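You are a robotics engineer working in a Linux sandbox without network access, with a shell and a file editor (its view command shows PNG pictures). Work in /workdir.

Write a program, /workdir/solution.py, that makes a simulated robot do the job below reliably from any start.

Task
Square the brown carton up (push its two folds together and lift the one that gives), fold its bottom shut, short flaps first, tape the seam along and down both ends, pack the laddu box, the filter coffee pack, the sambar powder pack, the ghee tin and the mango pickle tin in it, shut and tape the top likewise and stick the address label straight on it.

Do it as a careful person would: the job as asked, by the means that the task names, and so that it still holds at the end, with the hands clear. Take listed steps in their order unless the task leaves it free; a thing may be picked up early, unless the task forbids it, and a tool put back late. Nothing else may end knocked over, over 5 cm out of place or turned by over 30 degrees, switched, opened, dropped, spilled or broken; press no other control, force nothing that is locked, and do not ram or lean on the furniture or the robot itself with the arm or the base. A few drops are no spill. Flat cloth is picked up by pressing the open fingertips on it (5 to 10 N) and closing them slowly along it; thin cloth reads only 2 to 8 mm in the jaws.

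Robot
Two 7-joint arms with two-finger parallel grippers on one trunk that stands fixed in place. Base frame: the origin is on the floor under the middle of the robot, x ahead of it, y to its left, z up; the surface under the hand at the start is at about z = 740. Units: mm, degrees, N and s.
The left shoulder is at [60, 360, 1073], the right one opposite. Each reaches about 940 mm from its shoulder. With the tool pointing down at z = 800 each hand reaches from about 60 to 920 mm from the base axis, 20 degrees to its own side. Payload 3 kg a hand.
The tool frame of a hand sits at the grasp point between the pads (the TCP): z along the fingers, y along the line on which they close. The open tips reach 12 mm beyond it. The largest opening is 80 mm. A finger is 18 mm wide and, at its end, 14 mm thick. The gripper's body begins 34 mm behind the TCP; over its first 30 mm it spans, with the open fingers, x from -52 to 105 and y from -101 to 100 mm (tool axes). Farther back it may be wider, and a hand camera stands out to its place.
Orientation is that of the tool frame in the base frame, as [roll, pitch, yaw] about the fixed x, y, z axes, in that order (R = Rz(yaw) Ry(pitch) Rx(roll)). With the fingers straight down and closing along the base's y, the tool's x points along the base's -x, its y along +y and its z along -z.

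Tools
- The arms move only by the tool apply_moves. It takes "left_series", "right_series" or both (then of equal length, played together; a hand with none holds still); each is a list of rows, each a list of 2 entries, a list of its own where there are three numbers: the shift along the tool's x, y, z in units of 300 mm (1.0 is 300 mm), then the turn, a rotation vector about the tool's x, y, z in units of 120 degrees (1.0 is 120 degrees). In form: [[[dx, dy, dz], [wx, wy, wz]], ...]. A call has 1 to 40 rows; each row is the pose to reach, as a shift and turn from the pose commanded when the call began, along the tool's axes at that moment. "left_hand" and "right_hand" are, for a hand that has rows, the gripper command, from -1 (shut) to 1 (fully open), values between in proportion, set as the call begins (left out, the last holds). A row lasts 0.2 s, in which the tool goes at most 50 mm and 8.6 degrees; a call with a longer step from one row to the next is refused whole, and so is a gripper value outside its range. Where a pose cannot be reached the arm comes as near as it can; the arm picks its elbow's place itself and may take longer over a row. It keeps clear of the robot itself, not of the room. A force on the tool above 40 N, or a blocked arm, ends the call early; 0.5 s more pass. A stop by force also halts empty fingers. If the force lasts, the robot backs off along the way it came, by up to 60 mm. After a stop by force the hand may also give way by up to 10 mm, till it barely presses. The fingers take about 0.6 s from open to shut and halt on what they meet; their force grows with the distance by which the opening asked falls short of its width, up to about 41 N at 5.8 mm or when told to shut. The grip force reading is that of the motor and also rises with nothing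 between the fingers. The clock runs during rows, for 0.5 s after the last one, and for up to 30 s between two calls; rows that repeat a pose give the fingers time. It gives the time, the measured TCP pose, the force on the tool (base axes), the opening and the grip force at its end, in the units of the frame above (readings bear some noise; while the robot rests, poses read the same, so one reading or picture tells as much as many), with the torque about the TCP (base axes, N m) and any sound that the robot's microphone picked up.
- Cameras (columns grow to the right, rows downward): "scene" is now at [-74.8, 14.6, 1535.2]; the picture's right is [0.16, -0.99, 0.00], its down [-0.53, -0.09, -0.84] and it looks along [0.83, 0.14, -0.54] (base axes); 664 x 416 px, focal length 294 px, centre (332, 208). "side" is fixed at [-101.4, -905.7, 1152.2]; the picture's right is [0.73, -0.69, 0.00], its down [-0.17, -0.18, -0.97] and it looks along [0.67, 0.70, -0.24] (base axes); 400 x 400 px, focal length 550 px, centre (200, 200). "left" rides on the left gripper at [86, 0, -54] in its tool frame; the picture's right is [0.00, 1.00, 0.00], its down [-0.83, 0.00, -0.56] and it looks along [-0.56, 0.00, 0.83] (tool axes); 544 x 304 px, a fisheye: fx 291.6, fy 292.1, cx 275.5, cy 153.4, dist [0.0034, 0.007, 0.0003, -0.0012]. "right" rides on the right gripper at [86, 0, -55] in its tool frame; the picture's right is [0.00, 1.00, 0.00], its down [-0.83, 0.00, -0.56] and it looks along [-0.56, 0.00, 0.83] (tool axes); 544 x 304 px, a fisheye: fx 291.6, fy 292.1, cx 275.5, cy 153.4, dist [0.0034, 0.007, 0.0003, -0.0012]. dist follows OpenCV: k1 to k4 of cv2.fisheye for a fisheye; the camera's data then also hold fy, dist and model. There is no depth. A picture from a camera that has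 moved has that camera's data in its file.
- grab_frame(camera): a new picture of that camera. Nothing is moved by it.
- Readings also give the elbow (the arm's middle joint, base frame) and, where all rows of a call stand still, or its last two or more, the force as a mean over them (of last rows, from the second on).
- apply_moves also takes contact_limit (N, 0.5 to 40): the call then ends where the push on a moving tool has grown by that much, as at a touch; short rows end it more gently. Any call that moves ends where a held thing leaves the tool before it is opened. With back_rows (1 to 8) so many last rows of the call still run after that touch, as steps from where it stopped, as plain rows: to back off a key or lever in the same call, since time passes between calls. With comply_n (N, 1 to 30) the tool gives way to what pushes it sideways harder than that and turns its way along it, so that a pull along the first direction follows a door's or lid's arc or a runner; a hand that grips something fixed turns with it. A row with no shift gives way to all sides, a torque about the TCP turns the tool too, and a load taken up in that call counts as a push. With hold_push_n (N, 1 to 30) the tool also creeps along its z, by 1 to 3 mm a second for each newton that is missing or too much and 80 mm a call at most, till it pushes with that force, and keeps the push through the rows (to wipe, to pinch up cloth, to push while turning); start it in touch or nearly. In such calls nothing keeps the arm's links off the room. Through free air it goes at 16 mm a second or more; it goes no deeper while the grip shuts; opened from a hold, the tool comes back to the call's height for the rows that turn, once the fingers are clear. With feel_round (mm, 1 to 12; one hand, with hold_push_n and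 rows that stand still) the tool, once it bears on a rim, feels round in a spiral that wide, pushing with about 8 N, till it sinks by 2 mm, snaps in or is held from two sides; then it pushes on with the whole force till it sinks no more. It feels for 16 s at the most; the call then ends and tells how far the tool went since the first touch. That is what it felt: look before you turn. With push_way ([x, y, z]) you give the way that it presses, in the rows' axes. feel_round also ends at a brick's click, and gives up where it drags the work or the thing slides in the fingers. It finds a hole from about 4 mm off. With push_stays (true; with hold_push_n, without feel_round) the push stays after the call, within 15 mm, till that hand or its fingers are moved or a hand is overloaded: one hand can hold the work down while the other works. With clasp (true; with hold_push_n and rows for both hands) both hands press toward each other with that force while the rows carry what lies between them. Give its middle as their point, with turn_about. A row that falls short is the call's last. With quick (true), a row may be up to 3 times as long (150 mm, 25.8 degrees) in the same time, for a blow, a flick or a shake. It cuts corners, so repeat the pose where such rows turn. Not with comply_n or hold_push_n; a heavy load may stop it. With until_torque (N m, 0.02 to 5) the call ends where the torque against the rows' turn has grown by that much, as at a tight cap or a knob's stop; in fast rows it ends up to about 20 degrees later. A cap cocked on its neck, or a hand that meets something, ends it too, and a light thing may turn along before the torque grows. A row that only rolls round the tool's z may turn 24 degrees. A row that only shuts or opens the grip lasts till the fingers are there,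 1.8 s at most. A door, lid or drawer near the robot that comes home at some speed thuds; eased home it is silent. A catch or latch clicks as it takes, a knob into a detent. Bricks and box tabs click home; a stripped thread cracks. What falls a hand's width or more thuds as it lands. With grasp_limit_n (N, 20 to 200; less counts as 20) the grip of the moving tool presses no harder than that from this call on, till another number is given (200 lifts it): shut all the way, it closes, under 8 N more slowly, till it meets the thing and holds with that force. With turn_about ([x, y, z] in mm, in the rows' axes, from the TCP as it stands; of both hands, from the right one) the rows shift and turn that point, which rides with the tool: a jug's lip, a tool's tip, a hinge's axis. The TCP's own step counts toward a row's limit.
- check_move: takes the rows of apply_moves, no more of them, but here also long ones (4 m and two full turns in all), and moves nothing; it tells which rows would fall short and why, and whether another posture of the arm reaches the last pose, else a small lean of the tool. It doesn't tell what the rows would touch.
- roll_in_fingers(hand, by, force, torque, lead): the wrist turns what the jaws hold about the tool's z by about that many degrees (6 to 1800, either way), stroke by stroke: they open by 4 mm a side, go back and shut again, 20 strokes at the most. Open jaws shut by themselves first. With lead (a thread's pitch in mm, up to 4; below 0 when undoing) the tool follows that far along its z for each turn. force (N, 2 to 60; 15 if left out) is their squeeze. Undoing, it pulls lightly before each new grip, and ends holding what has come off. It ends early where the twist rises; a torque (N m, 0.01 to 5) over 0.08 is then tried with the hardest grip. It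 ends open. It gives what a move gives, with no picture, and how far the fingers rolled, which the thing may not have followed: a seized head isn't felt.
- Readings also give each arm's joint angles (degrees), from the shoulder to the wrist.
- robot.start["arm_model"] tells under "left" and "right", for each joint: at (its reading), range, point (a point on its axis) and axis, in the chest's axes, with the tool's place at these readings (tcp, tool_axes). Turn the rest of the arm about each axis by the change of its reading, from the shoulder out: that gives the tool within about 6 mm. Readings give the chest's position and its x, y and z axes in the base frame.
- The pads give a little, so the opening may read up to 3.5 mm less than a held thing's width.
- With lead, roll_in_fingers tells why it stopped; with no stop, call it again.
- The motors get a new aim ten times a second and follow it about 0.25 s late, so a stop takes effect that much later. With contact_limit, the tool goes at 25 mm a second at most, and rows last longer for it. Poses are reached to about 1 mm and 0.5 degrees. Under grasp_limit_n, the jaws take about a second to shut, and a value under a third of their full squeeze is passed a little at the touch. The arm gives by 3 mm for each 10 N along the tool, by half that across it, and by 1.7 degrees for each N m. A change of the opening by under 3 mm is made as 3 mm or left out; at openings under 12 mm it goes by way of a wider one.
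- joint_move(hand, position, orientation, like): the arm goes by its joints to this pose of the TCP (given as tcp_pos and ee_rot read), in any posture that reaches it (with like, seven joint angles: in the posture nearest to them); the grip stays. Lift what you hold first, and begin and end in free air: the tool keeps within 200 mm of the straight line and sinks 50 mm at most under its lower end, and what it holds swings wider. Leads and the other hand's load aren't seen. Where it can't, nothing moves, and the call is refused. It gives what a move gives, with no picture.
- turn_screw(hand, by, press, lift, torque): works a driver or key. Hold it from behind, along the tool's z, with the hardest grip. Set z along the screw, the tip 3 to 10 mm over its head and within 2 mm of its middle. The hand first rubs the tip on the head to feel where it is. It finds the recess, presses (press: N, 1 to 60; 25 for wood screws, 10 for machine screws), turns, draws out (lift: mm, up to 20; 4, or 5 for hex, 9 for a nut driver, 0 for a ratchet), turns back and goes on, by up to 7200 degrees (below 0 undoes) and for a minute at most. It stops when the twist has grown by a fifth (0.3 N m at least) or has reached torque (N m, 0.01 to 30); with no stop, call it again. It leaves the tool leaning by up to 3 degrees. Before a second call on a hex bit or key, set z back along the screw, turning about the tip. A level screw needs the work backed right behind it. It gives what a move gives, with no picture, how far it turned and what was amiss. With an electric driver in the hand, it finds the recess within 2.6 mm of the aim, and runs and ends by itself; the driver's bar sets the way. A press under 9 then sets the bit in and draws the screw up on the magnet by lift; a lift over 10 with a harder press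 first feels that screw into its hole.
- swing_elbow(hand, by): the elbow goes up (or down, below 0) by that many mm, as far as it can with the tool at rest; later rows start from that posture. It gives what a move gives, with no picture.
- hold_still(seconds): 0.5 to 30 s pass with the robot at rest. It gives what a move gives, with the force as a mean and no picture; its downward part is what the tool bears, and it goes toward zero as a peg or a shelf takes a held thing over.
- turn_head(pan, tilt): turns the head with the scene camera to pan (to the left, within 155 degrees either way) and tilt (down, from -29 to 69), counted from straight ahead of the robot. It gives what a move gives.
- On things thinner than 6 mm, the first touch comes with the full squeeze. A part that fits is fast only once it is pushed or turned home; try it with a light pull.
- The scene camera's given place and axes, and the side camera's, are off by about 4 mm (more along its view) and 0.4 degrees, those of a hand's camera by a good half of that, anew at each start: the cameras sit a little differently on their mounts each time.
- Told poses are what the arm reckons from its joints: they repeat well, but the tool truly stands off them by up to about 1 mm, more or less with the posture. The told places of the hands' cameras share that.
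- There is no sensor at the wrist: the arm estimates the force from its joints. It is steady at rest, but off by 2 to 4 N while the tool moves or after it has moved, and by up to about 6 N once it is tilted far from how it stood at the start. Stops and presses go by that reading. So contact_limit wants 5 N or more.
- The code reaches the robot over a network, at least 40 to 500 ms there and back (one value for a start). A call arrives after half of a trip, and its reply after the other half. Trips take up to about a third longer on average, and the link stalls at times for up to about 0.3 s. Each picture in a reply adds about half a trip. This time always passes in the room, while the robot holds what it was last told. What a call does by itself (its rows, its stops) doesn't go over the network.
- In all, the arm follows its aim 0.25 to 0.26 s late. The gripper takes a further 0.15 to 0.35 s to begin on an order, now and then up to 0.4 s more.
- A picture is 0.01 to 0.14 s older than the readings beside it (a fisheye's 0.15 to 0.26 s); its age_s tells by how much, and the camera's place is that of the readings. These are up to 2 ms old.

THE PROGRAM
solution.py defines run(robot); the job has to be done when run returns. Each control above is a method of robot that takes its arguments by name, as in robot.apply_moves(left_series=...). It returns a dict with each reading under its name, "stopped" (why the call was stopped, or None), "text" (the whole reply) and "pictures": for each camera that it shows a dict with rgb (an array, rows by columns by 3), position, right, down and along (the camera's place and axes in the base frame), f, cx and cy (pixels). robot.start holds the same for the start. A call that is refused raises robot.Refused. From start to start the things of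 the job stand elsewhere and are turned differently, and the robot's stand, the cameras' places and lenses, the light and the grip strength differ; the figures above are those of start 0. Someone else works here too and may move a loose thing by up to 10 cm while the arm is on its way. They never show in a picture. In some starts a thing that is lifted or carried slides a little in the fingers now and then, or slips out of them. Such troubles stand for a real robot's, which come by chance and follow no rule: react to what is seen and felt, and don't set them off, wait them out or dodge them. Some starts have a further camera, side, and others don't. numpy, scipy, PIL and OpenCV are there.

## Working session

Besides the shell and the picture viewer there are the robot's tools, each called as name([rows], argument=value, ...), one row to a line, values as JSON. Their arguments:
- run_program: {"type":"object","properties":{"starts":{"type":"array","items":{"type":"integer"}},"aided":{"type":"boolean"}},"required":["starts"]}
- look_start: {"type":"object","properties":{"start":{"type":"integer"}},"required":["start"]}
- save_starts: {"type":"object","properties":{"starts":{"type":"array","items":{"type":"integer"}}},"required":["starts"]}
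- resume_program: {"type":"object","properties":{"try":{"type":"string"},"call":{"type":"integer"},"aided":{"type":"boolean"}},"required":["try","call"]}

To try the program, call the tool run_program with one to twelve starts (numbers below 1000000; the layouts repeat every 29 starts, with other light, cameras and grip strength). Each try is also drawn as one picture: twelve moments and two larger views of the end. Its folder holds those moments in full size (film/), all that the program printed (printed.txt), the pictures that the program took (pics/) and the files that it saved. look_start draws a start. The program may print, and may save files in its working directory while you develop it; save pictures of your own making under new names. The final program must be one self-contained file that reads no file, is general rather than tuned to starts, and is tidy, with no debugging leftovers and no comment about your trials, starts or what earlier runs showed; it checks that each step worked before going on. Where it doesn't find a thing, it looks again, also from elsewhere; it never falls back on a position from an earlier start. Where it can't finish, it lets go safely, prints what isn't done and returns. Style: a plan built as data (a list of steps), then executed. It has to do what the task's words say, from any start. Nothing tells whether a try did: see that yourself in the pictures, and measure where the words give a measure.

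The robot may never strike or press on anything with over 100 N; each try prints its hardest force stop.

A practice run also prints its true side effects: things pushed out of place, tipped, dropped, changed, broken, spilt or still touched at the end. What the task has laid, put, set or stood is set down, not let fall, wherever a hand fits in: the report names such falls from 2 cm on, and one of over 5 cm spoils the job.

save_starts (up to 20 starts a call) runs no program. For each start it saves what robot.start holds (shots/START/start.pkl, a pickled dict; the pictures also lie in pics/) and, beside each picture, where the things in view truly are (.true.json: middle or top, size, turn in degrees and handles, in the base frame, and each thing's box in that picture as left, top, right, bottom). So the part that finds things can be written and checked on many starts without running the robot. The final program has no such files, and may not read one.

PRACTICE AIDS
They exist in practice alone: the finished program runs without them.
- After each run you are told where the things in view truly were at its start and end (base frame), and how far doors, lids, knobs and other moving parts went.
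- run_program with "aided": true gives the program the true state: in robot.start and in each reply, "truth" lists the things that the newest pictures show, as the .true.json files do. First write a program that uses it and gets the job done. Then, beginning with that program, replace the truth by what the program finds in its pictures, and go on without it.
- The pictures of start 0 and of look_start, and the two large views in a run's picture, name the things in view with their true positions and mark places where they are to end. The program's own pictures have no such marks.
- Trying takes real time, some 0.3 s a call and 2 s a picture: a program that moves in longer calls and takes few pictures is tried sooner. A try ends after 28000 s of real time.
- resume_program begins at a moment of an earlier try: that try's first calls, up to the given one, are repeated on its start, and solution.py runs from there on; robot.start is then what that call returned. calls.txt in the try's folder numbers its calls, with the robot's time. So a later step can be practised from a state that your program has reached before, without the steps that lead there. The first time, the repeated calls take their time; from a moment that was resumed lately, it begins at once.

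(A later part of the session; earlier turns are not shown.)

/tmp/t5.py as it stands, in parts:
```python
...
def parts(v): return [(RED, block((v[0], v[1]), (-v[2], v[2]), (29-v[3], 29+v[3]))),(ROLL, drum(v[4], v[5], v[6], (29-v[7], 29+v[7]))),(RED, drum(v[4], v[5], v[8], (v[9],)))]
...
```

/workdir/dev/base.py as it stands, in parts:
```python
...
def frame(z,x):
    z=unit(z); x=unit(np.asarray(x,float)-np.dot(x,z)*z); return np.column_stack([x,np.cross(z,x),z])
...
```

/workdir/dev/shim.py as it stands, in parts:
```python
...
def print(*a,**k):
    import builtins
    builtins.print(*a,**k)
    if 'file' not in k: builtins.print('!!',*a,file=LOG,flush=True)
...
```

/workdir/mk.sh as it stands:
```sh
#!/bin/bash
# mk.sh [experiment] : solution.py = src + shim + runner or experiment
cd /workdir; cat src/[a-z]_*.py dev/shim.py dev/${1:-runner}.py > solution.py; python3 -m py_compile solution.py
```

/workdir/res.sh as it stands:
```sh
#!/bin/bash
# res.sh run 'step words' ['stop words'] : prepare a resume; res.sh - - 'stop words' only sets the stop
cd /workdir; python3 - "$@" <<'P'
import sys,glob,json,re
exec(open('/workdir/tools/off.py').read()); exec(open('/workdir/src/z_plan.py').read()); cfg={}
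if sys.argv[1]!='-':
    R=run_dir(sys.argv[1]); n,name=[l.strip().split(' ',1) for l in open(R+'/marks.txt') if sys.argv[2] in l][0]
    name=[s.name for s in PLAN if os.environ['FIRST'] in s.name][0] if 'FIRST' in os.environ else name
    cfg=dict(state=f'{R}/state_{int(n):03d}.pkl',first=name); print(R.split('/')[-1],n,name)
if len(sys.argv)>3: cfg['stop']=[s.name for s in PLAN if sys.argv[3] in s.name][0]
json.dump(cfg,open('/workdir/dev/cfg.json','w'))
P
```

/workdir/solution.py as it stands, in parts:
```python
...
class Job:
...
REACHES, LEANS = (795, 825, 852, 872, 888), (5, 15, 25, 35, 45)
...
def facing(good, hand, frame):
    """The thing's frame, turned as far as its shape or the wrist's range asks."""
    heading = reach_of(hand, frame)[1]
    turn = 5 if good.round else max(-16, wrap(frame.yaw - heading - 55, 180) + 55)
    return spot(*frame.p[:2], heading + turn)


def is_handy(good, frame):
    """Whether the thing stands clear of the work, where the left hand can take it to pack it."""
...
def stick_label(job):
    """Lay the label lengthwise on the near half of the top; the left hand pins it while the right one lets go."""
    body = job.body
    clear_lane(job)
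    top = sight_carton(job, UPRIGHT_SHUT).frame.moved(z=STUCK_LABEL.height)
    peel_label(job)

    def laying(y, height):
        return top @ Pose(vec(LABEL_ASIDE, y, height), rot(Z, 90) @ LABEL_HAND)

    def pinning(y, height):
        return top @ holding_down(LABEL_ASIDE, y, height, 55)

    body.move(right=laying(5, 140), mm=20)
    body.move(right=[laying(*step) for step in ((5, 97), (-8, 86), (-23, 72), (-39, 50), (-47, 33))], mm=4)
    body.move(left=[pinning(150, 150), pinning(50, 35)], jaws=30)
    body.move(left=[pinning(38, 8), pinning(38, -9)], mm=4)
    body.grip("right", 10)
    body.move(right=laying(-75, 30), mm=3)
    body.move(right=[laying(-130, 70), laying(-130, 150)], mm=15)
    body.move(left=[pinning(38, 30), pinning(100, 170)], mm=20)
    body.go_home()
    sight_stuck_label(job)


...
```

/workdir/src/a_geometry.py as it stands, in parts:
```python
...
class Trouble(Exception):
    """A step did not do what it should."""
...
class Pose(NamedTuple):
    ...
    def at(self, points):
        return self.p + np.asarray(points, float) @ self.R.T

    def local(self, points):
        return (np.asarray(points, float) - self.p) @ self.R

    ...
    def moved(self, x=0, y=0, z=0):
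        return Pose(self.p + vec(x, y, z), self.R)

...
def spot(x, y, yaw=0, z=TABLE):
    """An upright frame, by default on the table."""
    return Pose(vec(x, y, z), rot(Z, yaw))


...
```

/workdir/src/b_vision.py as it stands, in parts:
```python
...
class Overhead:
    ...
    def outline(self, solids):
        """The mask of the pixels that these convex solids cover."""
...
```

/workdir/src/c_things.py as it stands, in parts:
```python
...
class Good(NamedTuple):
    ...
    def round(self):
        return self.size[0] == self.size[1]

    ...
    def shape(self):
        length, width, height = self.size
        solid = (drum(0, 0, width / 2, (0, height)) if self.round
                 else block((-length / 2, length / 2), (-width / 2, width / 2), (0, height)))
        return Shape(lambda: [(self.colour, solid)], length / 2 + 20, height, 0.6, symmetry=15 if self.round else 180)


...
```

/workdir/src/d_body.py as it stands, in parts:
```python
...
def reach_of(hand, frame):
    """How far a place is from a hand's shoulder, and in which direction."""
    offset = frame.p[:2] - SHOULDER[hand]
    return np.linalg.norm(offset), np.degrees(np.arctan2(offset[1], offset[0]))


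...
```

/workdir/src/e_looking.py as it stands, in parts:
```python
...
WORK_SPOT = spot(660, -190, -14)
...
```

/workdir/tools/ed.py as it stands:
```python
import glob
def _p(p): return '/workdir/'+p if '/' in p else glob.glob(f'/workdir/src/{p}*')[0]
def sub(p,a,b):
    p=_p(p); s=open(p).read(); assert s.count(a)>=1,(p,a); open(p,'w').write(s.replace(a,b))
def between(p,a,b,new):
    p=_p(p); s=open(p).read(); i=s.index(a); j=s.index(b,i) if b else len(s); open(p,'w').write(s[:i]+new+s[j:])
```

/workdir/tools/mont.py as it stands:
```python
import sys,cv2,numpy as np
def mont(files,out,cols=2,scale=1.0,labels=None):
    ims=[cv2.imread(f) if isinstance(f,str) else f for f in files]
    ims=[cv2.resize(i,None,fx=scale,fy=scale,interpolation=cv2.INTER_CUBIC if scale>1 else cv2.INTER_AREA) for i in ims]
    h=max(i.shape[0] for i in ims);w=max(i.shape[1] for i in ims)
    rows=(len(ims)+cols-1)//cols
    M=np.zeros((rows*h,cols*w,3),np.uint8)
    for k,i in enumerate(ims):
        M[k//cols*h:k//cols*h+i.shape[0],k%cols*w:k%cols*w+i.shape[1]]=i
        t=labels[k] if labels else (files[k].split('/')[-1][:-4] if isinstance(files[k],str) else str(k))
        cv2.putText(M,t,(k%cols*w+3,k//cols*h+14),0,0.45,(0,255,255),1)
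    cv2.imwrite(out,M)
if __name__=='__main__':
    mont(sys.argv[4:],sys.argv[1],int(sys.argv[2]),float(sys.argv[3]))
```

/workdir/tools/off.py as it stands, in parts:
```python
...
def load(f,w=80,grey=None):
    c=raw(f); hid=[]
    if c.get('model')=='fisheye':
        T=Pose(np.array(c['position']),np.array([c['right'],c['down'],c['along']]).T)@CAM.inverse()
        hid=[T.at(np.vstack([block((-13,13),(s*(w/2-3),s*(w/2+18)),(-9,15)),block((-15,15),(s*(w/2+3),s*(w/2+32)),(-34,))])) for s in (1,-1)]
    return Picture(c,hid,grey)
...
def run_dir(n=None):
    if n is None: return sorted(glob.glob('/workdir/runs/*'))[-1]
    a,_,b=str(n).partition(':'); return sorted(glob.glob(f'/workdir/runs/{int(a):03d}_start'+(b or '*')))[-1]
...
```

```bash
cd /workdir && python3 - <<'E'
exec(open('/workdir/tools/ed.py').read())
sub('j_label',"laying(5, 140)","laying(11, 140)")
sub('j_label',"((5, 97), (-8, 86), (-23, 72), (-39, 50), (-47, 33))","((11, 94), (-2, 83), (-17, 70), (-33, 48), (-41, 32))")
sub('j_label',"pinning(50, 35)","pinning(54, 35)")
sub('j_label',"pinning(38,","pinning(42,")
sub('j_label',"laying(-75, 30)","laying(-70, 30)")
E
cut -c1-170 runs/079_start71/log.txt | grep -vE "^#[0-9]+ J" | head -80; ls runs/079_start71/p08*.png; cat tools/lay.py | head -30
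```

```text
=== find the things @0 t=0 real=0
#3 L[600,130,1150] w80.0 R[600,-340,1150] w80.0 | C[650,-264,742]25  
#8 L[600,130,1150] w80.0 R[600,-340,1150] w80.0 | C[650,-264,742]25  
   {'tape ': '[711,-750,10]', 'carto': '[682,-332,26]', 'addre': '[908,-447,-14]', 'laddu': '[651,21,17]', 'filte': '[606,-93,-15]', 'samba': '[788,70,-3]', 'ghee ': '[76
=== clear the work area @10 t=8 real=13
#11 L[630,170,1050] | C[650,-264,742]25  
#12 L[650,230,1080] w80.0 | C[650,-264,742]25  
#14 L[600,480,1150] | C[650,-264,742]25  
#15 R[630,-380,1050] | C[650,-264,742]25  
#16 R[852,-44,991] w80.0 | C[650,-264,742]25  
#17 R[885,-31,897] | C[650,-264,742]25  
   see mango pickle tin [888,-26] 6.9  m0.81 s1.00 err[-3.2 -0.2] -62.1 
#19 R[888,-26,802] w76.0 | C[650,-264,742]25  
#20 R[888,-26,777] | C[650,-264,742]25  
#21 R[888,-26,777] w53.4 g20 | C[650,-264,742]25  
   gripped [-2.1  2.   0. ] 0.97 0.57
#23 R[853,-40,990] | C[650,-264,742]25  man[851,-41,973]-110 
#24 R[772,170,827] | C[650,-264,742]25  man[770,169,810]-95 
#25 R[772,170,777] | C[650,-264,742]25  man[770,168,760]-95 
#26 R[772,170,777] w64.3 | C[650,-264,742]25  
#27 R[743,148,989] | C[650,-264,742]25  
#29 L[772,169,989] w80.0 | C[650,-264,742]25  
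#30 L[772,170,897] | C[650,-264,742]25  
   see mango pickle tin [774,167] 1.2  m0.83 s1.00 err[0.6 3.8] -83.8 
#32 L[650,230,1079] w80.0 | C[650,-264,742]25  
#34 L[651,21,990] w80.0 | C[650,-264,742]25  
#35 L[650,20,893] | C[650,-264,742]25  
   see laddu box [651,27] 18.1  m0.97 s1.00 err[ 2.2 -0.2] 0.1 
#37 L[652,27,797] w77.0 | C[650,-264,742]25  lad[649,84,758]17 
#38 L[651,27,790] e[0,-1,18]/0 q[34,42,-4,104,-32,24,-102] | C[650,-264,742]25  lad[648,97,757]17 stopped in row 3 (left hand): the force on the tool changed by as much a
!! Trouble in 'clear the work area': the hand has landed on the laddu box
#41 L[651,27,790] w80.0 | C[650,-264,742]25  
#42 L[651,29,1050] | C[650,-264,742]25  
#43 R[600,-340,1150] | C[650,-264,742]25  
#46 L[630,170,1050] | C[650,-264,742]25  
#47 L[650,230,1080] w80.0 | C[650,-264,742]25  
#49 L[651,27,990] w80.0 | C[650,-264,742]25  
#50 L[651,27,892] | C[650,-264,742]25  
   see laddu box [650,96] 16.7  m0.96 s1.00 err[ 1.7 -1.4] -0.3 MOVED 69
#52 L[650,95,892] | C[650,-264,742]25  
   see laddu box [650,99] 17.0  m0.96 s1.00 err[2.4 0.9] -0.0 
#54 L[650,98,797] w77.0 | C[650,-264,742]25  
#55 L[650,99,772] | C[650,-264,742]25  
#56 L[650,99,772] w54.0 g17 | C[650,-264,742]25  
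   gripped [-0.9 -1.   0. ] 0.95 0.53
#58 L[650,99,990] | C[650,-264,742]25  lad[647,98,975]17 
#59 L[652,202,822] | C[650,-264,742]25  lad[649,202,807]-11 
#60 L[652,202,772] | C[650,-264,742]25  lad[650,203,758]-12 
#61 L[652,202,772] w65.0 | C[650,-264,742]25  
#62 L[652,202,990] | C[650,-264,742]25  
#63 L[652,202,990] w80.0 | C[650,-264,742]25  
#64 L[652,202,892] | C[650,-264,742]25  
   see laddu box [652,203] -12.4  m0.97 s1.00 err[2.3 0.1] -0.4 
#66 L[650,230,1080] w80.0 | C[650,-264,742]25  
#68 L[605,-93,990] w80.0 | C[650,-264,742]25  
#69 L[606,-92,893] | C[650,-264,742]25  
   see filter coffee pack [607,-88] -14.0  m0.94 s1.00 err[ 1.5 -0.1] -1.0 
#71 L[608,-89,798] w71.0 | C[650,-264,742]25  
#72 L[608,-89,773] | C[650,-264,742]25  
#73 L[608,-89,773] w49.2 g19 | C[650,-264,742]25  
   gripped [ 0.3 -0.2  0. ] 0.88 0.55
#75 L[608,-88,990] | C[650,-264,742]25  fil[606,-88,975]-13 
#76 L[772,254,823] | C[650,-264,742]25  fil[770,254,808]-11 
#77 L[773,254,773] | C[650,-264,742]25  fil[771,255,758]-11 
#78 L[772,254,773] w60.1 | C[650,-264,742]25  
#79 L[772,254,990] | C[650,-264,742]25  
#80 L[772,254,990] w80.0 | C[650,-264,742]25  
#81 L[772,254,893] | C[650,-264,742]25  
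   see filter coffee pack [772,254] -11.6  m0.96 s1.00 err[ 2.6 -0.3] -0.6 
#83 L[650,230,1080] w80.0 | C[650,-264,742]25  
!! Trouble in 'clear the work area': there is no free place for the sambar powder pack
#87 L[650,230,1080] | C[650,-264,742]25  
#88 R[600,-340,1150] | C[650,-264,742]25  
#91 L[630,170,1050] | C[650,-264,742]25  
#92 L[650,230,1080] w80.0 | C[650,-264,742]25  
!! Trouble in 'clear the work area': there is no free place for the sambar powder pack
#96 L[650,230,1080] | C[650,-264,742]25  
#97 R[600,-340,1150] | C[650,-264,742]25  
#100 L[630,170,1050] | C[650,-264,742]25  
#101 L[650,230,1080] w80.0 | C[650,-264,742]25  
runs/079_start71/p082_left.png
runs/079_start71/p084_left.png
runs/079_start71/p085_scene.png
runs/079_start71/p086_side.png
exec(open('/workdir/tools/off.py').read())
K=0.33; ims=[]
def canvas(title):
    im=np.full((int(620*K),int(1400*K),3),255,np.uint8)
    for y in range(-900,500,100): cv2.line(im,px((400,y)),px((1100,y)),(225,)*3 if y else (170,)*3)
    for x in range(500,1100,100): cv2.line(im,px((x,-950)),px((x,450)),(225,)*3)
    cv2.putText(im,title,(3,14),0,.5,(0,0,0)); return im
def px(p): return int((450-p[1])*K),int((1070-p[0])*K)
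def rect(im,F,x,y,c,fill=True):
    P=np.array([px(p) for p in F.at(np.array([(x[0],y[0],0),(x[0],y[1],0),(x[1],y[1],0),(x[1],y[0],0)]))])
    cv2.fillPoly(im,[P],c) if fill else cv2.polylines(im,[P],True,c)
COL=dict(zip([g.name for g in GOODS],((200,0,200),(0,160,0),(0,120,255),(0,200,220),(0,0,255))))
def layout(n):
    T=truth(n); c=T['brown carton']; P={'carton':spot(*c['centre'][:2],wrap(c['yaw']+90,180))@spot(0,-75,0,0)}
    for g in GOODS: t=T[g.name]; P[g.name]=spot(*t['centre'][:2],wrap(t['yaw'],180))
    P['tape gun']=spot(*json.load(open('/workdir/tools/guns.json'))[str(n)])
    t=T['address label']; P['address label']=spot(*t['centre'][:2],wrap(t['yaw']+90,180)); return P
def picture(P,title):
    im=canvas(title); rect(im,P['carton'],(-125,125),(-185,185),(140,180,210))
    rect(im,WORK_SPOT,(-79,79),(-114,114),(0,0,0),False); rect(im,FLAT_SPOT,(-125,125),(-185,185),(255,0,0),False)
    for g in GOODS: rect(im,P[g.name],(-g.size[0]/2,g.size[0]/2),(-g.size[1]/2,g.size[1]/2),COL[g.name])
    rect(im,P['tape gun'],(-117,177),(-14,14),(0,0,200)); rect(im,P['tape gun'],(16,126),(-29,81),(0,100,200))
    rect(im,P['address label'],(-57,75),(-45,45),(60,60,60)); return im
def sheet(ims,f='/workdir/v/lay.png',c=4):
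    ims=ims+[ims[0]*0]*(-len(ims)%c); cv2.imwrite(f,np.vstack([np.hstack([np.pad(i,((1,1),(1,1),(0,0))) for i in ims[r:r+c]]) for r in range(0,len(ims),c)]))
if __name__=='__main__':
  for n in range(16):
    P=layout(n); F=P['carton']; s=f'{n:2d} C{ii([*F.p[:2],F.yaw])} '
    for g in GOODS: G=P[g.name]; s+=f"{g.name[0]}{ii([*G.p[:2]]+[G.yaw]*(not g.round))}l{WORK_SPOT.local(G.p)[1]:.0f}d{reach_of('left',G)[0]:.0f} "
    print(s); ims.append(picture(P,str(n)))
```

```bash
cd /workdir && python3 tools/lay.py | cut -c1-200; python3 tools/mont.py /tmp/m.png 2 1.2 runs/079_start71/p084_left.png runs/079_start71/p085_scene.png; sed -n 4p runs/079_start71/log.txt; cat tools/off.py | head -40
```

```text
 0 C[674,-156,-13] l[623,234,3]l402d577 f[640,134,-11]l310d622 s[863,215,23]l442d816 g[741,135]l335d717 m[884,97]l333d865 
 1 C[709,-179,13] l[633,288,5]l457d578 f[658,123,-9]l303d643 s[823,266,-9]l482d769 g[758,144]l348d731 m[868,174]l404d829 
 2 C[687,-160,7] l[645,296,11]l468d588 f[660,121,-2]l302d646 s[839,240,-23]l461d788 g[753,148]l350d725 m[843,135]l360d815 
 3 C[694,-176,-33] l[655,303,23]l477d598 f[652,180,-22]l357d619 s[797,273,-3]l482d742 g[795,98]l312d780 m[866,195]l423d823 
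 4 C[674,-203,2] l[702,211,-15]l399d659 f[702,62,18]l255d708 s[827,226,-6]l444d779 g[804,50]l268d806 m[881,113]l347d857 
 5 C[670,-169,-6] l[629,221,-1]l391d586 f[651,107,5]l286d643 s[868,180,28]l409d828 g[756,130]l334d733 m[889,64]l302d880 
 6 C[680,-130,-15] l[612,271,4]l436d559 f[630,131,6]l304d614 s[757,293,-29]l492d700 g[782,161]l370d749 m[879,143]l376d847 
 7 C[671,-149,-15] l[640,273,21]l444d586 f[645,107,4]l285d637 s[819,269,-13]l484d764 g[747,169]l369d713 m[841,146]l370d810 
 8 C[684,-170,-18] l[622,257,33]l425d571 f[617,112,15]l283d610 s[824,225,23]l442d776 g[766,112]l319d748 m[852,111]l339d830 
 9 C[706,-162,-30] l[657,213,-1]l390d615 f[613,106,-2]l276d609 s[813,245,-13]l459d762 g[715,109]l303d701 m[843,130]l355d816 
10 C[692,-172,-21] l[612,207,2]l374d573 f[662,105,-3]l287d654 s[751,248,13]l447d700 g[760,122]l327d739 m[834,119]l342d811 
11 C[698,-156,-10] l[632,244,-22]l414d584 f[650,126,24]l304d635 s[850,185,-13]l410d809 g[764,86]l293d755 m[842,85]l311d829 
12 C[711,-188,-14] l[624,279,-32]l446d570 f[612,155,-26]l323d589 s[771,253,-9]l457d719 g[762,81]l288d755 m[854,137]l364d825 
13 C[682,-332,25] l[649,26,18]l207d677 f[606,-88,-13]l86d706 s[790,79,-3]l292d782 g[768,-72]l141d829 m[887,-29]l211d914 
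14 C[677,-154,16] l[638,293,16]l463d582 f[636,132,-25]l307d619 s[809,205,-29]l419d765 g[756,110]l314d740 m[831,88]l311d818 
15 C[715,-140,0] l[630,240,2]l410d582 f[630,130,2]l303d615 s[775,240,2]l445d725 g[755,135]l338d731 m[850,135]l361d821 
#3 L[600,130,1150] w80.0 R[600,-340,1150] w80.0 | C[650,-264,742]25  
import sys,glob,json,pickle,time,os
sys.path.insert(0,'/workdir/tools')
from mont import mont
for f in sorted(glob.glob('/workdir/src/[a-y]_*.py')): exec(compile(open(f).read(),f,'exec'))
np.set_printoptions(precision=1,suppress=True,linewidth=200)
def ii(a): return '['+','.join(str(int(round(x))) for x in a)+']'
def raw(f):
    c=json.load(open(f+'.json')); c['rgb']=cv2.imread(f+'.png')[:,:,::-1]; return c
CAM=Pose(vec(86,0,-54.5),np.column_stack([Y,vec(-.826,0,-.5635),vec(-.5635,0,.826)]))
def load(f,w=80,grey=None):
    c=raw(f); hid=[]
    if c.get('model')=='fisheye':
        T=Pose(np.array(c['position']),np.array([c['right'],c['down'],c['along']]).T)@CAM.inverse()
        hid=[T.at(np.vstack([block((-13,13),(s*(w/2-3),s*(w/2+18)),(-9,15)),block((-15,15),(s*(w/2+3),s*(w/2+32)),(-34,))])) for s in (1,-1)]
    return Picture(c,hid,grey)
def truth(n):
    T={}
    for f in glob.glob(f'/workdir/shots/{n}/pics/*.true.json'):
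        d=json.load(open(f))
        for t in (d if isinstance(d,list) else d['things']): T[t['name']]=t
    return T
def draw(pic,shape,s,step=1.0,margin=30):
    v=Overhead(pic,s.frame.at(vec(0,0,shape.height)),shape.reach+margin,step)
    im=cv2.cvtColor(v.hsv,cv2.COLOR_HSV2BGR); im=np.clip(im*80,0,255).astype(np.uint8); im[~v.seen]//=3
    parts=shape.parts(*(s.joints or shape.joints))
    for col in {c for c,_ in parts}:
        m=v.outline([s.frame.at(p) for c,p in parts if c==col]); cv2.drawContours(im,cv2.findContours(m,cv2.RETR_LIST,1)[0],-1,(255,255,0),1)
    return im
def run_dir(n=None):
    if n is None: return sorted(glob.glob('/workdir/runs/*'))[-1]
    a,_,b=str(n).partition(':'); return sorted(glob.glob(f'/workdir/runs/{int(a):03d}_start'+(b or '*')))[-1]
def rpic(R,n):
    f=glob.glob(f'{R}/p{n:03d}_*.json')[0][:-5]; c=json.load(open(f+'.json'))
    return load(f,c['w'],np.array(c['grey'],np.float32) if c['grey'] else None)
def rtruth(R,n): return {t['name']:t for t in json.load(open(f'{R}/truth_{n:03d}.json'))}
```

View /tmp/m.png

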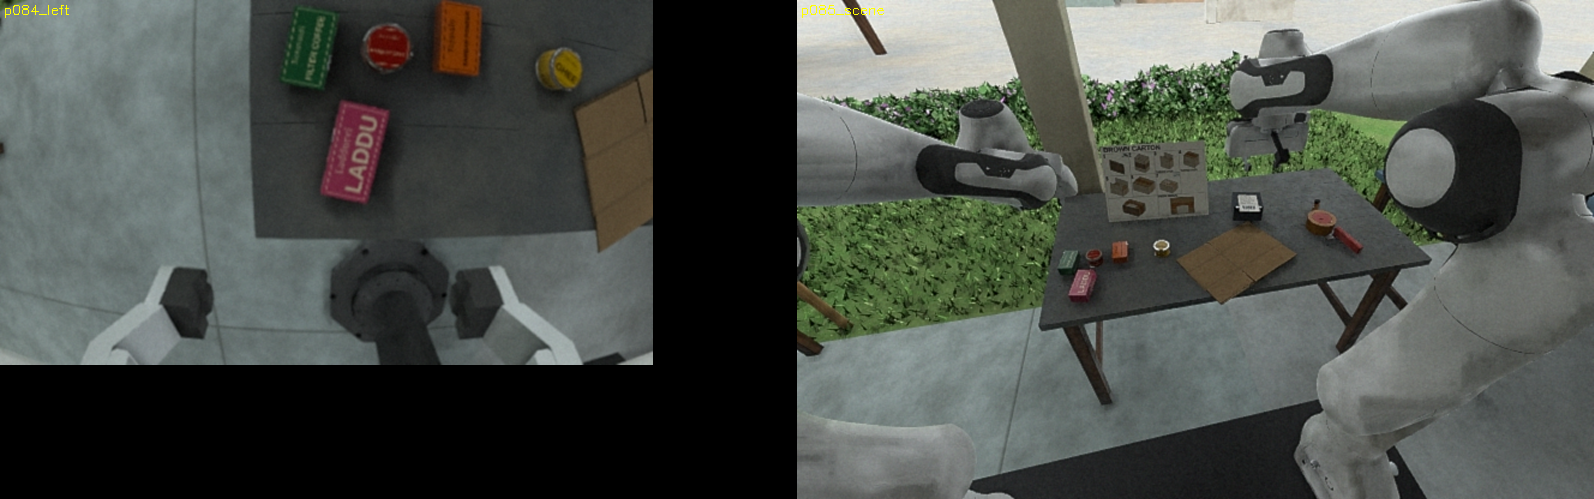

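```bash
cd /workdir && python3 - <<'E'
exec(open('/workdir/tools/ed.py').read())
between('i_goods',"    footprint = np.ones","def park",'''    bare |= cv2.dilate(view.outline([frame.at(good.shape.parts()[0][1])]), np.ones((7, 7))) & view.seen
    for finger_room in (64, 52):
        footprint = np.ones((round((good.size[1] + finger_room) / view.step), round((good.size[0] + 28) / view.step)))
        roomy = cv2.erode(bare, footprint, borderValue=0) > 0
        points = view.points[roomy & (WORK_SPOT.local(view.points)[..., 1] > 300)]
        for point in sorted(points, key=lambda point: np.linalg.norm(point - frame.p)):
            place = spot(*point[:2], -12)
            if 540 < reach_of("left", place)[0] < 775 and reach_of(hand, place)[0] < np.interp(lean, LEANS, REACHES):
                return facing(good, hand, place)
    raise Trouble(f"there is no free place for the {good.name}")


''')
E
./mk.sh; ./res.sh - - 'stand the carton'
```

```text
(no output)
```

run_program(starts=[71,62], aided=true)

```text
start 71: the program ran to its end; ended at 204 s after 119 calls; force stops 0; side effects: none; picture: runs/089_start71/film.png
truly, at the start (base frame, mm): brown carton middle [650.0, -264.0, 742.0], turned -65.0 degrees; laddu box middle [649.0, 27.0, 757.0], turned 18.0 degrees; brown carton inside top [610.0, -283.0, 818.0], turned -65.0 degrees; filter coffee pack middle [606.0, -88.0, 758.0], turned -13.0 degrees; sambar powder pack middle [790.0, 79.0, 755.0], turned -3.0 degrees; ghee tin middle [768.0, -72.0, 760.0], turned -116.0 degrees; mango pickle tin middle [887.0, -29.0, 760.0], turned -111.0 degrees; address label middle [914.0, -450.0, 815.0], turned -103.0 degrees; brown carton back bottom flap middle [634.0, -438.0, 751.0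], turned to 0.0 degrees (shut 90.0, open 0.0); brown carton front bottom flap middle [570.0, -302.0, 742.0], turned to 0.0 degrees (shut 90.0, open 0.0); brown carton left bottom flap middle [558.0, -269.0, 748.0], turned to 0.0 degrees (shut 90.0, open 0.0); brown carton right bottom flap middle [653.0, -468.0, 744.0], turned to -0.0 degrees (shut 90.0, open 0.0); brown carton back wall middle [714.0, -399.0, 751.0], turned to 178.0 degrees (shut 90.0, open 0.0); brown carton left wall middle [635.0, -232.0, 748.0], turned to 2.0 degrees (shut 90.0, open 0.0); brown carton right wall middle [730.0, -431.0, 744.0], turned to 2.0 degrees (shut 90.0, open 0.0); brown carton back top flap middle [795.0, -361.0, 751.0], turned to 0.0 degrees (shut 90.0, open 0.0)
truly, at the end (base frame, mm): brown carton middle [650.0, -264.0, 742.0], turned -65.0 degrees; laddu box middle [666.0, 119.0, 757.0], turned -12.0 degrees; brown carton inside top [610.0, -283.0, 818.0], turned -65.0 degrees; filter coffee pack middle [603.0, 219.0, 758.0], turned -12.0 degrees; sambar powder pack middle [775.0, 254.0, 755.0], turned -12.0 degrees; ghee tin middle [768.0, -72.0, 760.0], turned -116.0 degrees; mango pickle tin middle [770.0, 168.0, 760.0], turned -96.0 degrees; address label middle [914.0, -450.0, 815.0], turned -103.0 degrees; brown carton left bottom flap middle [558.0, -269.0, 748.0], turned to 0.0 degrees (shut 90.0, open 0.0); brown carton front bottom flap middle [570.0, -302.0, 742.0], turned to 0.0 degrees (shut 90.0, open 0.0); brown carton back bottom flap middle [634.0, -438.0, 751.0], turned to 0.0 degrees (shut 90.0, open 0.0); brown carton left wall middle [635.0, -232.0, 748.0], turned to 2.0 degrees (shut 90.0, open 0.0); brown carton back wall middle [714.0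, -399.0, 751.0], turned to 178.0 degrees (shut 90.0, open 0.0); brown carton right bottom flap middle [653.0, -468.0, 744.0], turned to -0.0 degrees (shut 90.0, open 0.0); brown carton right wall middle [730.0, -431.0, 744.0], turned to 2.0 degrees (shut 90.0, open 0.0); brown carton left top flap middle [712.0, -196.0, 748.0], turned to 0.0 degrees (shut 90.0, open 0.0)
truly, parts that move: brown carton back bottom flap turns from 90 (shut) to 0 (open) degrees: 0 at the start, 0 to 0 on the way, 0 at the end; brown carton front bottom flap turns from 90 (shut) to 0 (open) degrees: 0 at the start, 0 to 0 on the way, 0 at the end; brown carton left bottom flap turns from 90 (shut) to 0 (open) degrees: 0 at the start, 0 to 0 on the way, 0 at the end; brown carton right bottom flap turns from 90 (shut) to 0 (open) degrees: -0 at the start, -0 to -0 on the way, -0 at the end; brown carton back wall turns from 90 (shut) to 0 (open) degrees: 178 at the start, 178 to 178 on the way, 178 at the end; brown carton left wall turns from 90 (shut) to 0 (open) degrees: 2 at the start, 2 to 2 on the way, 2 at the end; brown carton right wall turns from 90 (shut) to 0 (open) degrees: 2 at the start, 2 to 2 on the way, 2 at the end; brown carton back top flap turns from 90 (shut) to 0 (open) degrees: 0 at the start, 0 to 0 on the way, 0 at the end
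Trouble in 'clear the work area': there is no free place for the ghee tin
Trouble in 'clear the work area': there is no free place for the ghee tin
Trouble in 'clear the work area': there is no free place for the ghee tin
Trouble in 'clear the work area': there is no free place for the ghee tin

start 62: the program ran to its end; ended at 168 s after 90 calls; force stops 0; side effects: none; picture: runs/089_start62/film.png
truly, at the start (base frame, mm): brown carton middle [671.0, -128.0, 742.0], turned -88.0 degrees; laddu box middle [702.0, 211.0, 757.0], turned -15.0 degrees; brown carton inside top [627.0, -130.0, 818.0], turned -88.0 degrees; filter coffee pack middle [702.0, 62.0, 758.0], turned 18.0 degrees; sambar powder pack middle [827.0, 226.0, 755.0], turned -6.0 degrees; ghee tin middle [804.0, 50.0, 760.0], turned -96.0 degrees; mango pickle tin middle [881.0, 113.0, 760.0], turned -80.0 degrees; address label middle [963.0, -311.0, 815.0], turned -118.0 degrees; brown carton back bottom flap middle [588.0, -281.0, 751.0], turned to 0.0 degrees (shut 90.0, open 0.0); brown carton right bottom flap middle [593.0, -316.0, 744.0], turned to -0.0 degrees (shut 90.0, open 0.0); brown carton back wall middle [676.0, -278.0, 751.0], turned to 178.0 degrees (shut 90.0, open 0.0); brown carton front bottom flap middle [583.0, -131.0, 742.0], turned to 0.0 degrees (shut 90.0, open 0.0); brown carton right wall middle [678.0, -313.0, 744.0], turned to 2.0 degrees (shut 90.0, open 0.0); brown carton left bottom flap middle [585.0, -96.0, 748.0], turned to 0.0 degrees (shut 90.0, open 0.0); brown carton left wall middle [670.0, -93.0, 748.0], turned to 2.0 degrees (shut 90.0, open 0.0); brown carton back top flap middle [765.0, -275.0, 751.0], turned to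 0.0 degrees (shut 90.0, open 0.0)
truly, at the end (base frame, mm): brown carton middle [640.0, -214.0, 742.0], turned -101.0 degrees; laddu box middle [702.0, 211.0, 757.0], turned -15.0 degrees; brown carton inside top [596.0, -205.0, 818.0], turned -101.0 degrees; filter coffee pack middle [717.0, 106.0, 758.0], turned -12.0 degrees; sambar powder pack middle [827.0, 226.0, 755.0], turned -6.0 degrees; ghee tin middle [745.0, 302.0, 760.0], turned -79.0 degrees; mango pickle tin middle [680.0, 314.0, 760.0], turned -67.0 degrees; address label middle [963.0, -311.0, 815.0], turned -118.0 degrees; brown carton back wall middle [637.0, -228.0, 895.0], turned to 95.8 degrees (shut 90.0, open 0.0); brown carton back bottom flap middle [550.0, -212.0, 894.0], turned to 0.6 degrees (shut 90.0, open 0.0); brown carton back top flap middle [724.0, -245.0, 895.0], turned to 0.0 degrees (shut 90.0, open 0.0); brown carton right wall middle [618.0, -331.0, 818.0], turned to 84.2 degrees (shut 90.0, open 0.0); brown carton left bottom flap middle [576.0, -95.0, 818.0], turned to 0.4 degrees (shut 90.0, open 0.0); brown carton right bottom flap middle [534.0, -315.0, 818.0], turned to -0.1 degrees (shut 90.0, open 0.0); brown carton left wall middle [659.0, -111.0, 819.0], turned to 84.2 degrees (shut 90.0, open 0.0); brown carton right top flap middle [701.0, -347.0, 818.0], turned to 0.0 degrees (shut 90.0, open 0.0)
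truly, parts that move: brown carton back bottom flap turns from 90 (shut) to 0 (open) degrees: 0 at the start, 0 to 0.6 on the way, 0.6 at the end; brown carton right bottom flap turns from 90 (shut) to 0 (open) degrees: -0 at the start, -0.2 to -0 on the way, -0.1 at the end; brown carton back wall turns from 90 (shut) to 0 (open) degrees: 178 at the start, 45 to 178 on the way, 95.8 at the end; brown carton front bottom flap turns from 90 (shut) to 0 (open) degrees: 0 at the start, 0 to 0 on the way, 0 at the end; brown carton right wall turns from 90 (shut) to 0 (open) degrees: 2 at the start, 2 to 135 on the way, 84.2 at the end; brown carton left bottom flap turns from 90 (shut) to 0 (open) degrees: 0 at the start, 0 to 0.4 on the way, 0.4 at the end; brown carton left wall turns from 90 (shut) to 0 (open) degrees: 2 at the start, 2 to 135 on the way, 84.2 at the end; brown carton back top flap turns from 90 (shut) to 0 (open) degrees: 0 at the start, 0 to 0 on the way, 0 at the end
```

```bash
cd /workdir && for r in runs/089_*; do echo $r; grep -E "see |!!|===|FAIL" $r/log.txt | cut -c1-110; done
```

```text
runs/089_start62
=== find the things @0 t=0 real=0
=== clear the work area @10 t=10 real=12
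   see filter coffee pack [702,60] 18.8  m0.97 s1.00 err[-1.  -1.9] 0.8 
   see filter coffee pack [715,104] -12.2  m0.97 s1.00 err[-1.2 -2.8] -0.2 
   see ghee tin [802,49] 0.2  m0.93 s1.00 err[ 1.3 -1.5] -83.8 
   see ghee tin [745,300] 5.9  m0.93 s1.00 err[ 2.3 -0.8] 84.9 
   see mango pickle tin [881,112] 5.8  m0.82 s1.00 err[ 1.3 -0.5] 85.8 
   see mango pickle tin [681,313] 7.3  m0.85 s1.00 err[1.3 0.1] 74.3 
=== square the carton up @65 t=116 real=94
   see FLAT [675,-203] 3.0  m0.96 s1.00  
   see FLAT [673,-162] -10.5  m0.95 s1.00  
   see TUBE [641,-214] -10.3 [-15] m0.95 s1.00 err[1.4 0.7] 0.7 
=== stand the carton bottom up @88 t=167 real=146
runs/089_start71
=== find the things @0 t=0 real=0
=== clear the work area @10 t=8 real=10
   see mango pickle tin [888,-27] -0.2  m0.79 s1.00 err[-2.7  0.2] -69.2 
   see mango pickle tin [774,167] 1.8  m0.82 s1.00 err[0.7 3.9] -82.2 
   see laddu box [651,27] 18.2  m0.97 s1.00 err[ 1.7 -0.3] 0.2 
   see laddu box [669,119] -11.8  m0.95 s1.00 err[3.  0.2] 0.2 
   see filter coffee pack [607,-89] -13.4  m0.92 s1.00 err[ 1.3 -0.5] -0.4 
   see filter coffee pack [605,219] -12.2  m0.88 s1.00 err[1.8 0.4] -0.2 
   see sambar powder pack [791,79] -2.7  m0.98 s1.00 err[ 0.9 -0.3] 0.3 
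   see sambar powder pack [777,254] -12.9  m0.97 s1.00 err[2.1 0.1] -0.9 
!! Trouble in 'clear the work area': there is no free place for the ghee tin
!! Trouble in 'clear the work area': there is no free place for the ghee tin
!! Trouble in 'clear the work area': there is no free place for the ghee tin
!! Trouble in 'clear the work area': there is no free place for the ghee tin
FAIL clear the work area
```

```bash
cd /workdir && python3 - <<'E'
exec(open('/workdir/tools/ed.py').read())
between('i_goods',"        roomy = cv2.erode","    raise Trouble(f\"there is no free",'''        points = view.points[cv2.erode(bare, footprint, borderValue=0) > 0]
        for point in sorted(points, key=lambda point: np.linalg.norm(point - frame.p)):
            place = spot(*point[:2], -12)
            if (540 < reach_of("left", place)[0] < 785 and reach_of(hand, place)[0] < np.interp(lean, LEANS, REACHES)
                    and is_handy(good, place.moved(y=-12))):
                return facing(good, hand, place)
''')
E
cat > /tmp/t.py <<'E'
exec(open('/workdir/tools/off.py').read())
import itertools
R=run_dir('89:71')
for n in sorted(int(f[-13:-10]) for f in glob.glob(R+'/p*_left.json')):
    c=json.load(open(f'{R}/p{n:03d}_left.json'))
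    if abs(c['position'][2]-1100)<15 and n>10: print(n,np.array(c['position']))
E
python3 /tmp/t.py; ./mk.sh
```

```text
(no output)
```

run_program(starts=[71], aided=true)

```text
start 71: the program ran to its end; ended at 313 s after 165 calls; force stops 0; side effects: none; picture: runs/090_start71/film.png
truly, at the start (base frame, mm): brown carton middle [650.0, -264.0, 742.0], turned -65.0 degrees; laddu box middle [649.0, 27.0, 757.0], turned 18.0 degrees; brown carton inside top [610.0, -283.0, 818.0], turned -65.0 degrees; filter coffee pack middle [606.0, -88.0, 758.0], turned -13.0 degrees; sambar powder pack middle [790.0, 79.0, 755.0], turned -3.0 degrees; ghee tin middle [768.0, -72.0, 760.0], turned -116.0 degrees; mango pickle tin middle [887.0, -29.0, 760.0], turned -111.0 degrees; address label middle [914.0, -450.0, 815.0], turned -103.0 degrees; brown carton back bottom flap middle [634.0, -438.0, 751.0], turned to 0.0 degrees (shut 90.0, open 0.0); brown carton front bottom flap middle [570.0, -302.0, 742.0], turned to 0.0 degrees (shut 90.0, open 0.0); brown carton left bottom flap middle [558.0, -269.0, 748.0], turned to 0.0 degrees (shut 90.0, open 0.0); brown carton right bottom flap middle [653.0, -468.0, 744.0], turned to -0.0 degrees (shut 90.0, open 0.0); brown carton back wall middle [714.0, -399.0, 751.0], turned to 178.0 degrees (shut 90.0, open 0.0); brown carton left wall middle [635.0, -232.0, 748.0], turned to 2.0 degrees (shut 90.0, open 0.0); brown carton right wall middle [730.0, -431.0, 744.0], turned to 2.0 degrees (shut 90.0, open 0.0); brown carton back top flap middle [795.0, -361.0, 751.0], turned to 0.0 degrees (shut 90.0, open 0.0)
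truly, at the end (base frame, mm): brown carton middle [644.0, -218.0, 742.0], turned -100.0 degrees; laddu box middle [650.0, 115.0, 757.0], turned -12.0 degrees; filter coffee pack middle [602.0, 214.0, 758.0], turned -12.0 degrees; sambar powder pack middle [774.0, 254.0, 755.0], turned -12.0 degrees; ghee tin middle [781.0, 75.0, 760.0], turned -107.0 degrees; mango pickle tin middle [772.0, 169.0, 760.0], turned -95.0 degrees; address label middle [914.0, -450.0, 815.0], turned -103.0 degrees; brown carton back wall middle [642.0, -231.0, 895.0], turned to 94.9 degrees (shut 90.0, open 0.0); brown carton back bottom flap middle [555.0, -216.0, 895.0], turned to 0.5 degrees (shut 90.0, open 0.0); brown carton back top flap middle [730.0, -246.0, 895.0], turned to 0.0 degrees (shut 90.0, open 0.0); brown carton right wall middle [625.0, -335.0, 818.0], turned to 85.1 degrees (shut 90.0, open 0.0); brown carton left bottom flap middle [578.0, -100.0, 819.0], turned to 0.4 degrees (shut 90.0, open 0.0); brown carton right bottom flap middle [541.0, -320.0, 818.0], turned to -0.1 degrees (shut 90.0, open 0.0); brown carton left wall middle [662.0, -114.0, 819.0], turned to 85.1 degrees (shut 90.0, open 0.0); brown carton right top flap middle [708.0, -349.0, 818.0], turned to 0.0 degrees (shut 90.0, open 0.0); brown carton left top flap middle [746.0, -129.0, 819.0], turned to 0.0 degrees (shut 90.0, open 0.0)
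truly, parts that move: brown carton back bottom flap turns from 90 (shut) to 0 (open) degrees: 0 at the start, 0 to 0.5 on the way, 0.5 at the end; brown carton front bottom flap turns from 90 (shut) to 0 (open) degrees: 0 at the start, 0 to 0 on the way, 0 at the end; brown carton left bottom flap turns from 90 (shut) to 0 (open) degrees: 0 at the start, 0 to 0.4 on the way, 0.4 at the end; brown carton right bottom flap turns from 90 (shut) to 0 (open) degrees: -0 at the start, -0.1 to -0 on the way, -0.1 at the end; brown carton back wall turns from 90 (shut) to 0 (open) degrees: 178 at the start, 45 to 178 on the way, 94.9 at the end; brown carton left wall turns from 90 (shut) to 0 (open) degrees: 2 at the start, 2 to 135 on the way, 85.1 at the end; brown carton right wall turns from 90 (shut) to 0 (open) degrees: 2 at the start, 2 to 135 on the way, 85.1 at the end; brown carton back top flap turns from 90 (shut) to 0 (open) degrees: 0 at the start, 0 to 0 on the way, 0 at the end
Trouble in 'square the carton up': the flat carton does not slide into place
```

```bash
cd /workdir && for r in runs/090_*; do echo $r; grep -E "see |!!|===|FAIL" $r/log.txt | cut -c1-110; done
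```

```text
runs/090_start71
=== find the things @0 t=0 real=0
=== clear the work area @10 t=7 real=10
   see mango pickle tin [887,-26] 6.1  m0.81 s1.00 err[-2.3 -1.3] -62.9 
   see mango pickle tin [775,168] -7.5  m0.83 s1.00 err[0.3 3.3] 87.5 
   see laddu box [651,27] 18.1  m0.97 s1.00 err[ 1.7 -0.3] 0.1 
   see laddu box [652,115] -12.2  m0.96 s1.00 err[1.9 0.2] -0.2 
   see filter coffee pack [608,-88] -13.4  m0.92 s1.00 err[1.8 0. ] -0.4 
   see filter coffee pack [604,214] -11.6  m0.88 s1.00 err[1.7 0.5] 0.4 
   see sambar powder pack [791,78] -2.9  m0.99 s1.00 err[ 0.8 -0.5] 0.1 
   see sambar powder pack [776,254] -12.2  m0.97 s1.00 err[1.9 0.6] -0.2 
   see ghee tin [771,-73] -6.9  m0.89 s1.00 err[-0.5  3.1] -70.9 
   see ghee tin [785,75] -7.1  m0.89 s1.00 err[-0.8  3.6] -80.1 
=== square the carton up @102 t=184 real=167
   see FLAT [681,-336] 25.9  m0.98 s0.99 err[-2.3 -3.1] 0.9 
   see FLAT [680,-334] 25.2  m0.98 s1.00 err[-2.8 -1.4] 0.2 MOVED 175
   see FLAT [681,-336] 25.9  m0.98 s0.99 err[-2.2 -3.4] 0.9 
   see FLAT [680,-336] 24.9  m0.98 s1.00 err[-2.9 -2.7] -0.1 MOVED 176
   see FLAT [680,-335] 25.9  m0.98 s0.99 err[-2.8 -2.4] 0.9 
   see FLAT [678,-315] 16.4  m0.98 s1.00 err[-2.9 -1.7] 0.4 MOVED 155
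   see FLAT [680,-316] 16.5  m0.98 s1.00 err[-2.2 -3.4] 0.5 
!! Trouble in 'square the carton up': the flat carton does not slide into place
   see FLAT [674,-165] -9.8  m0.98 s1.00  
   see TUBE [644,-221] -9.4 [-15] m0.96 s1.00 err[ 0.2 -2.9] 0.6 MOVED 25
=== stand the carton bottom up @163 t=312 real=292
```

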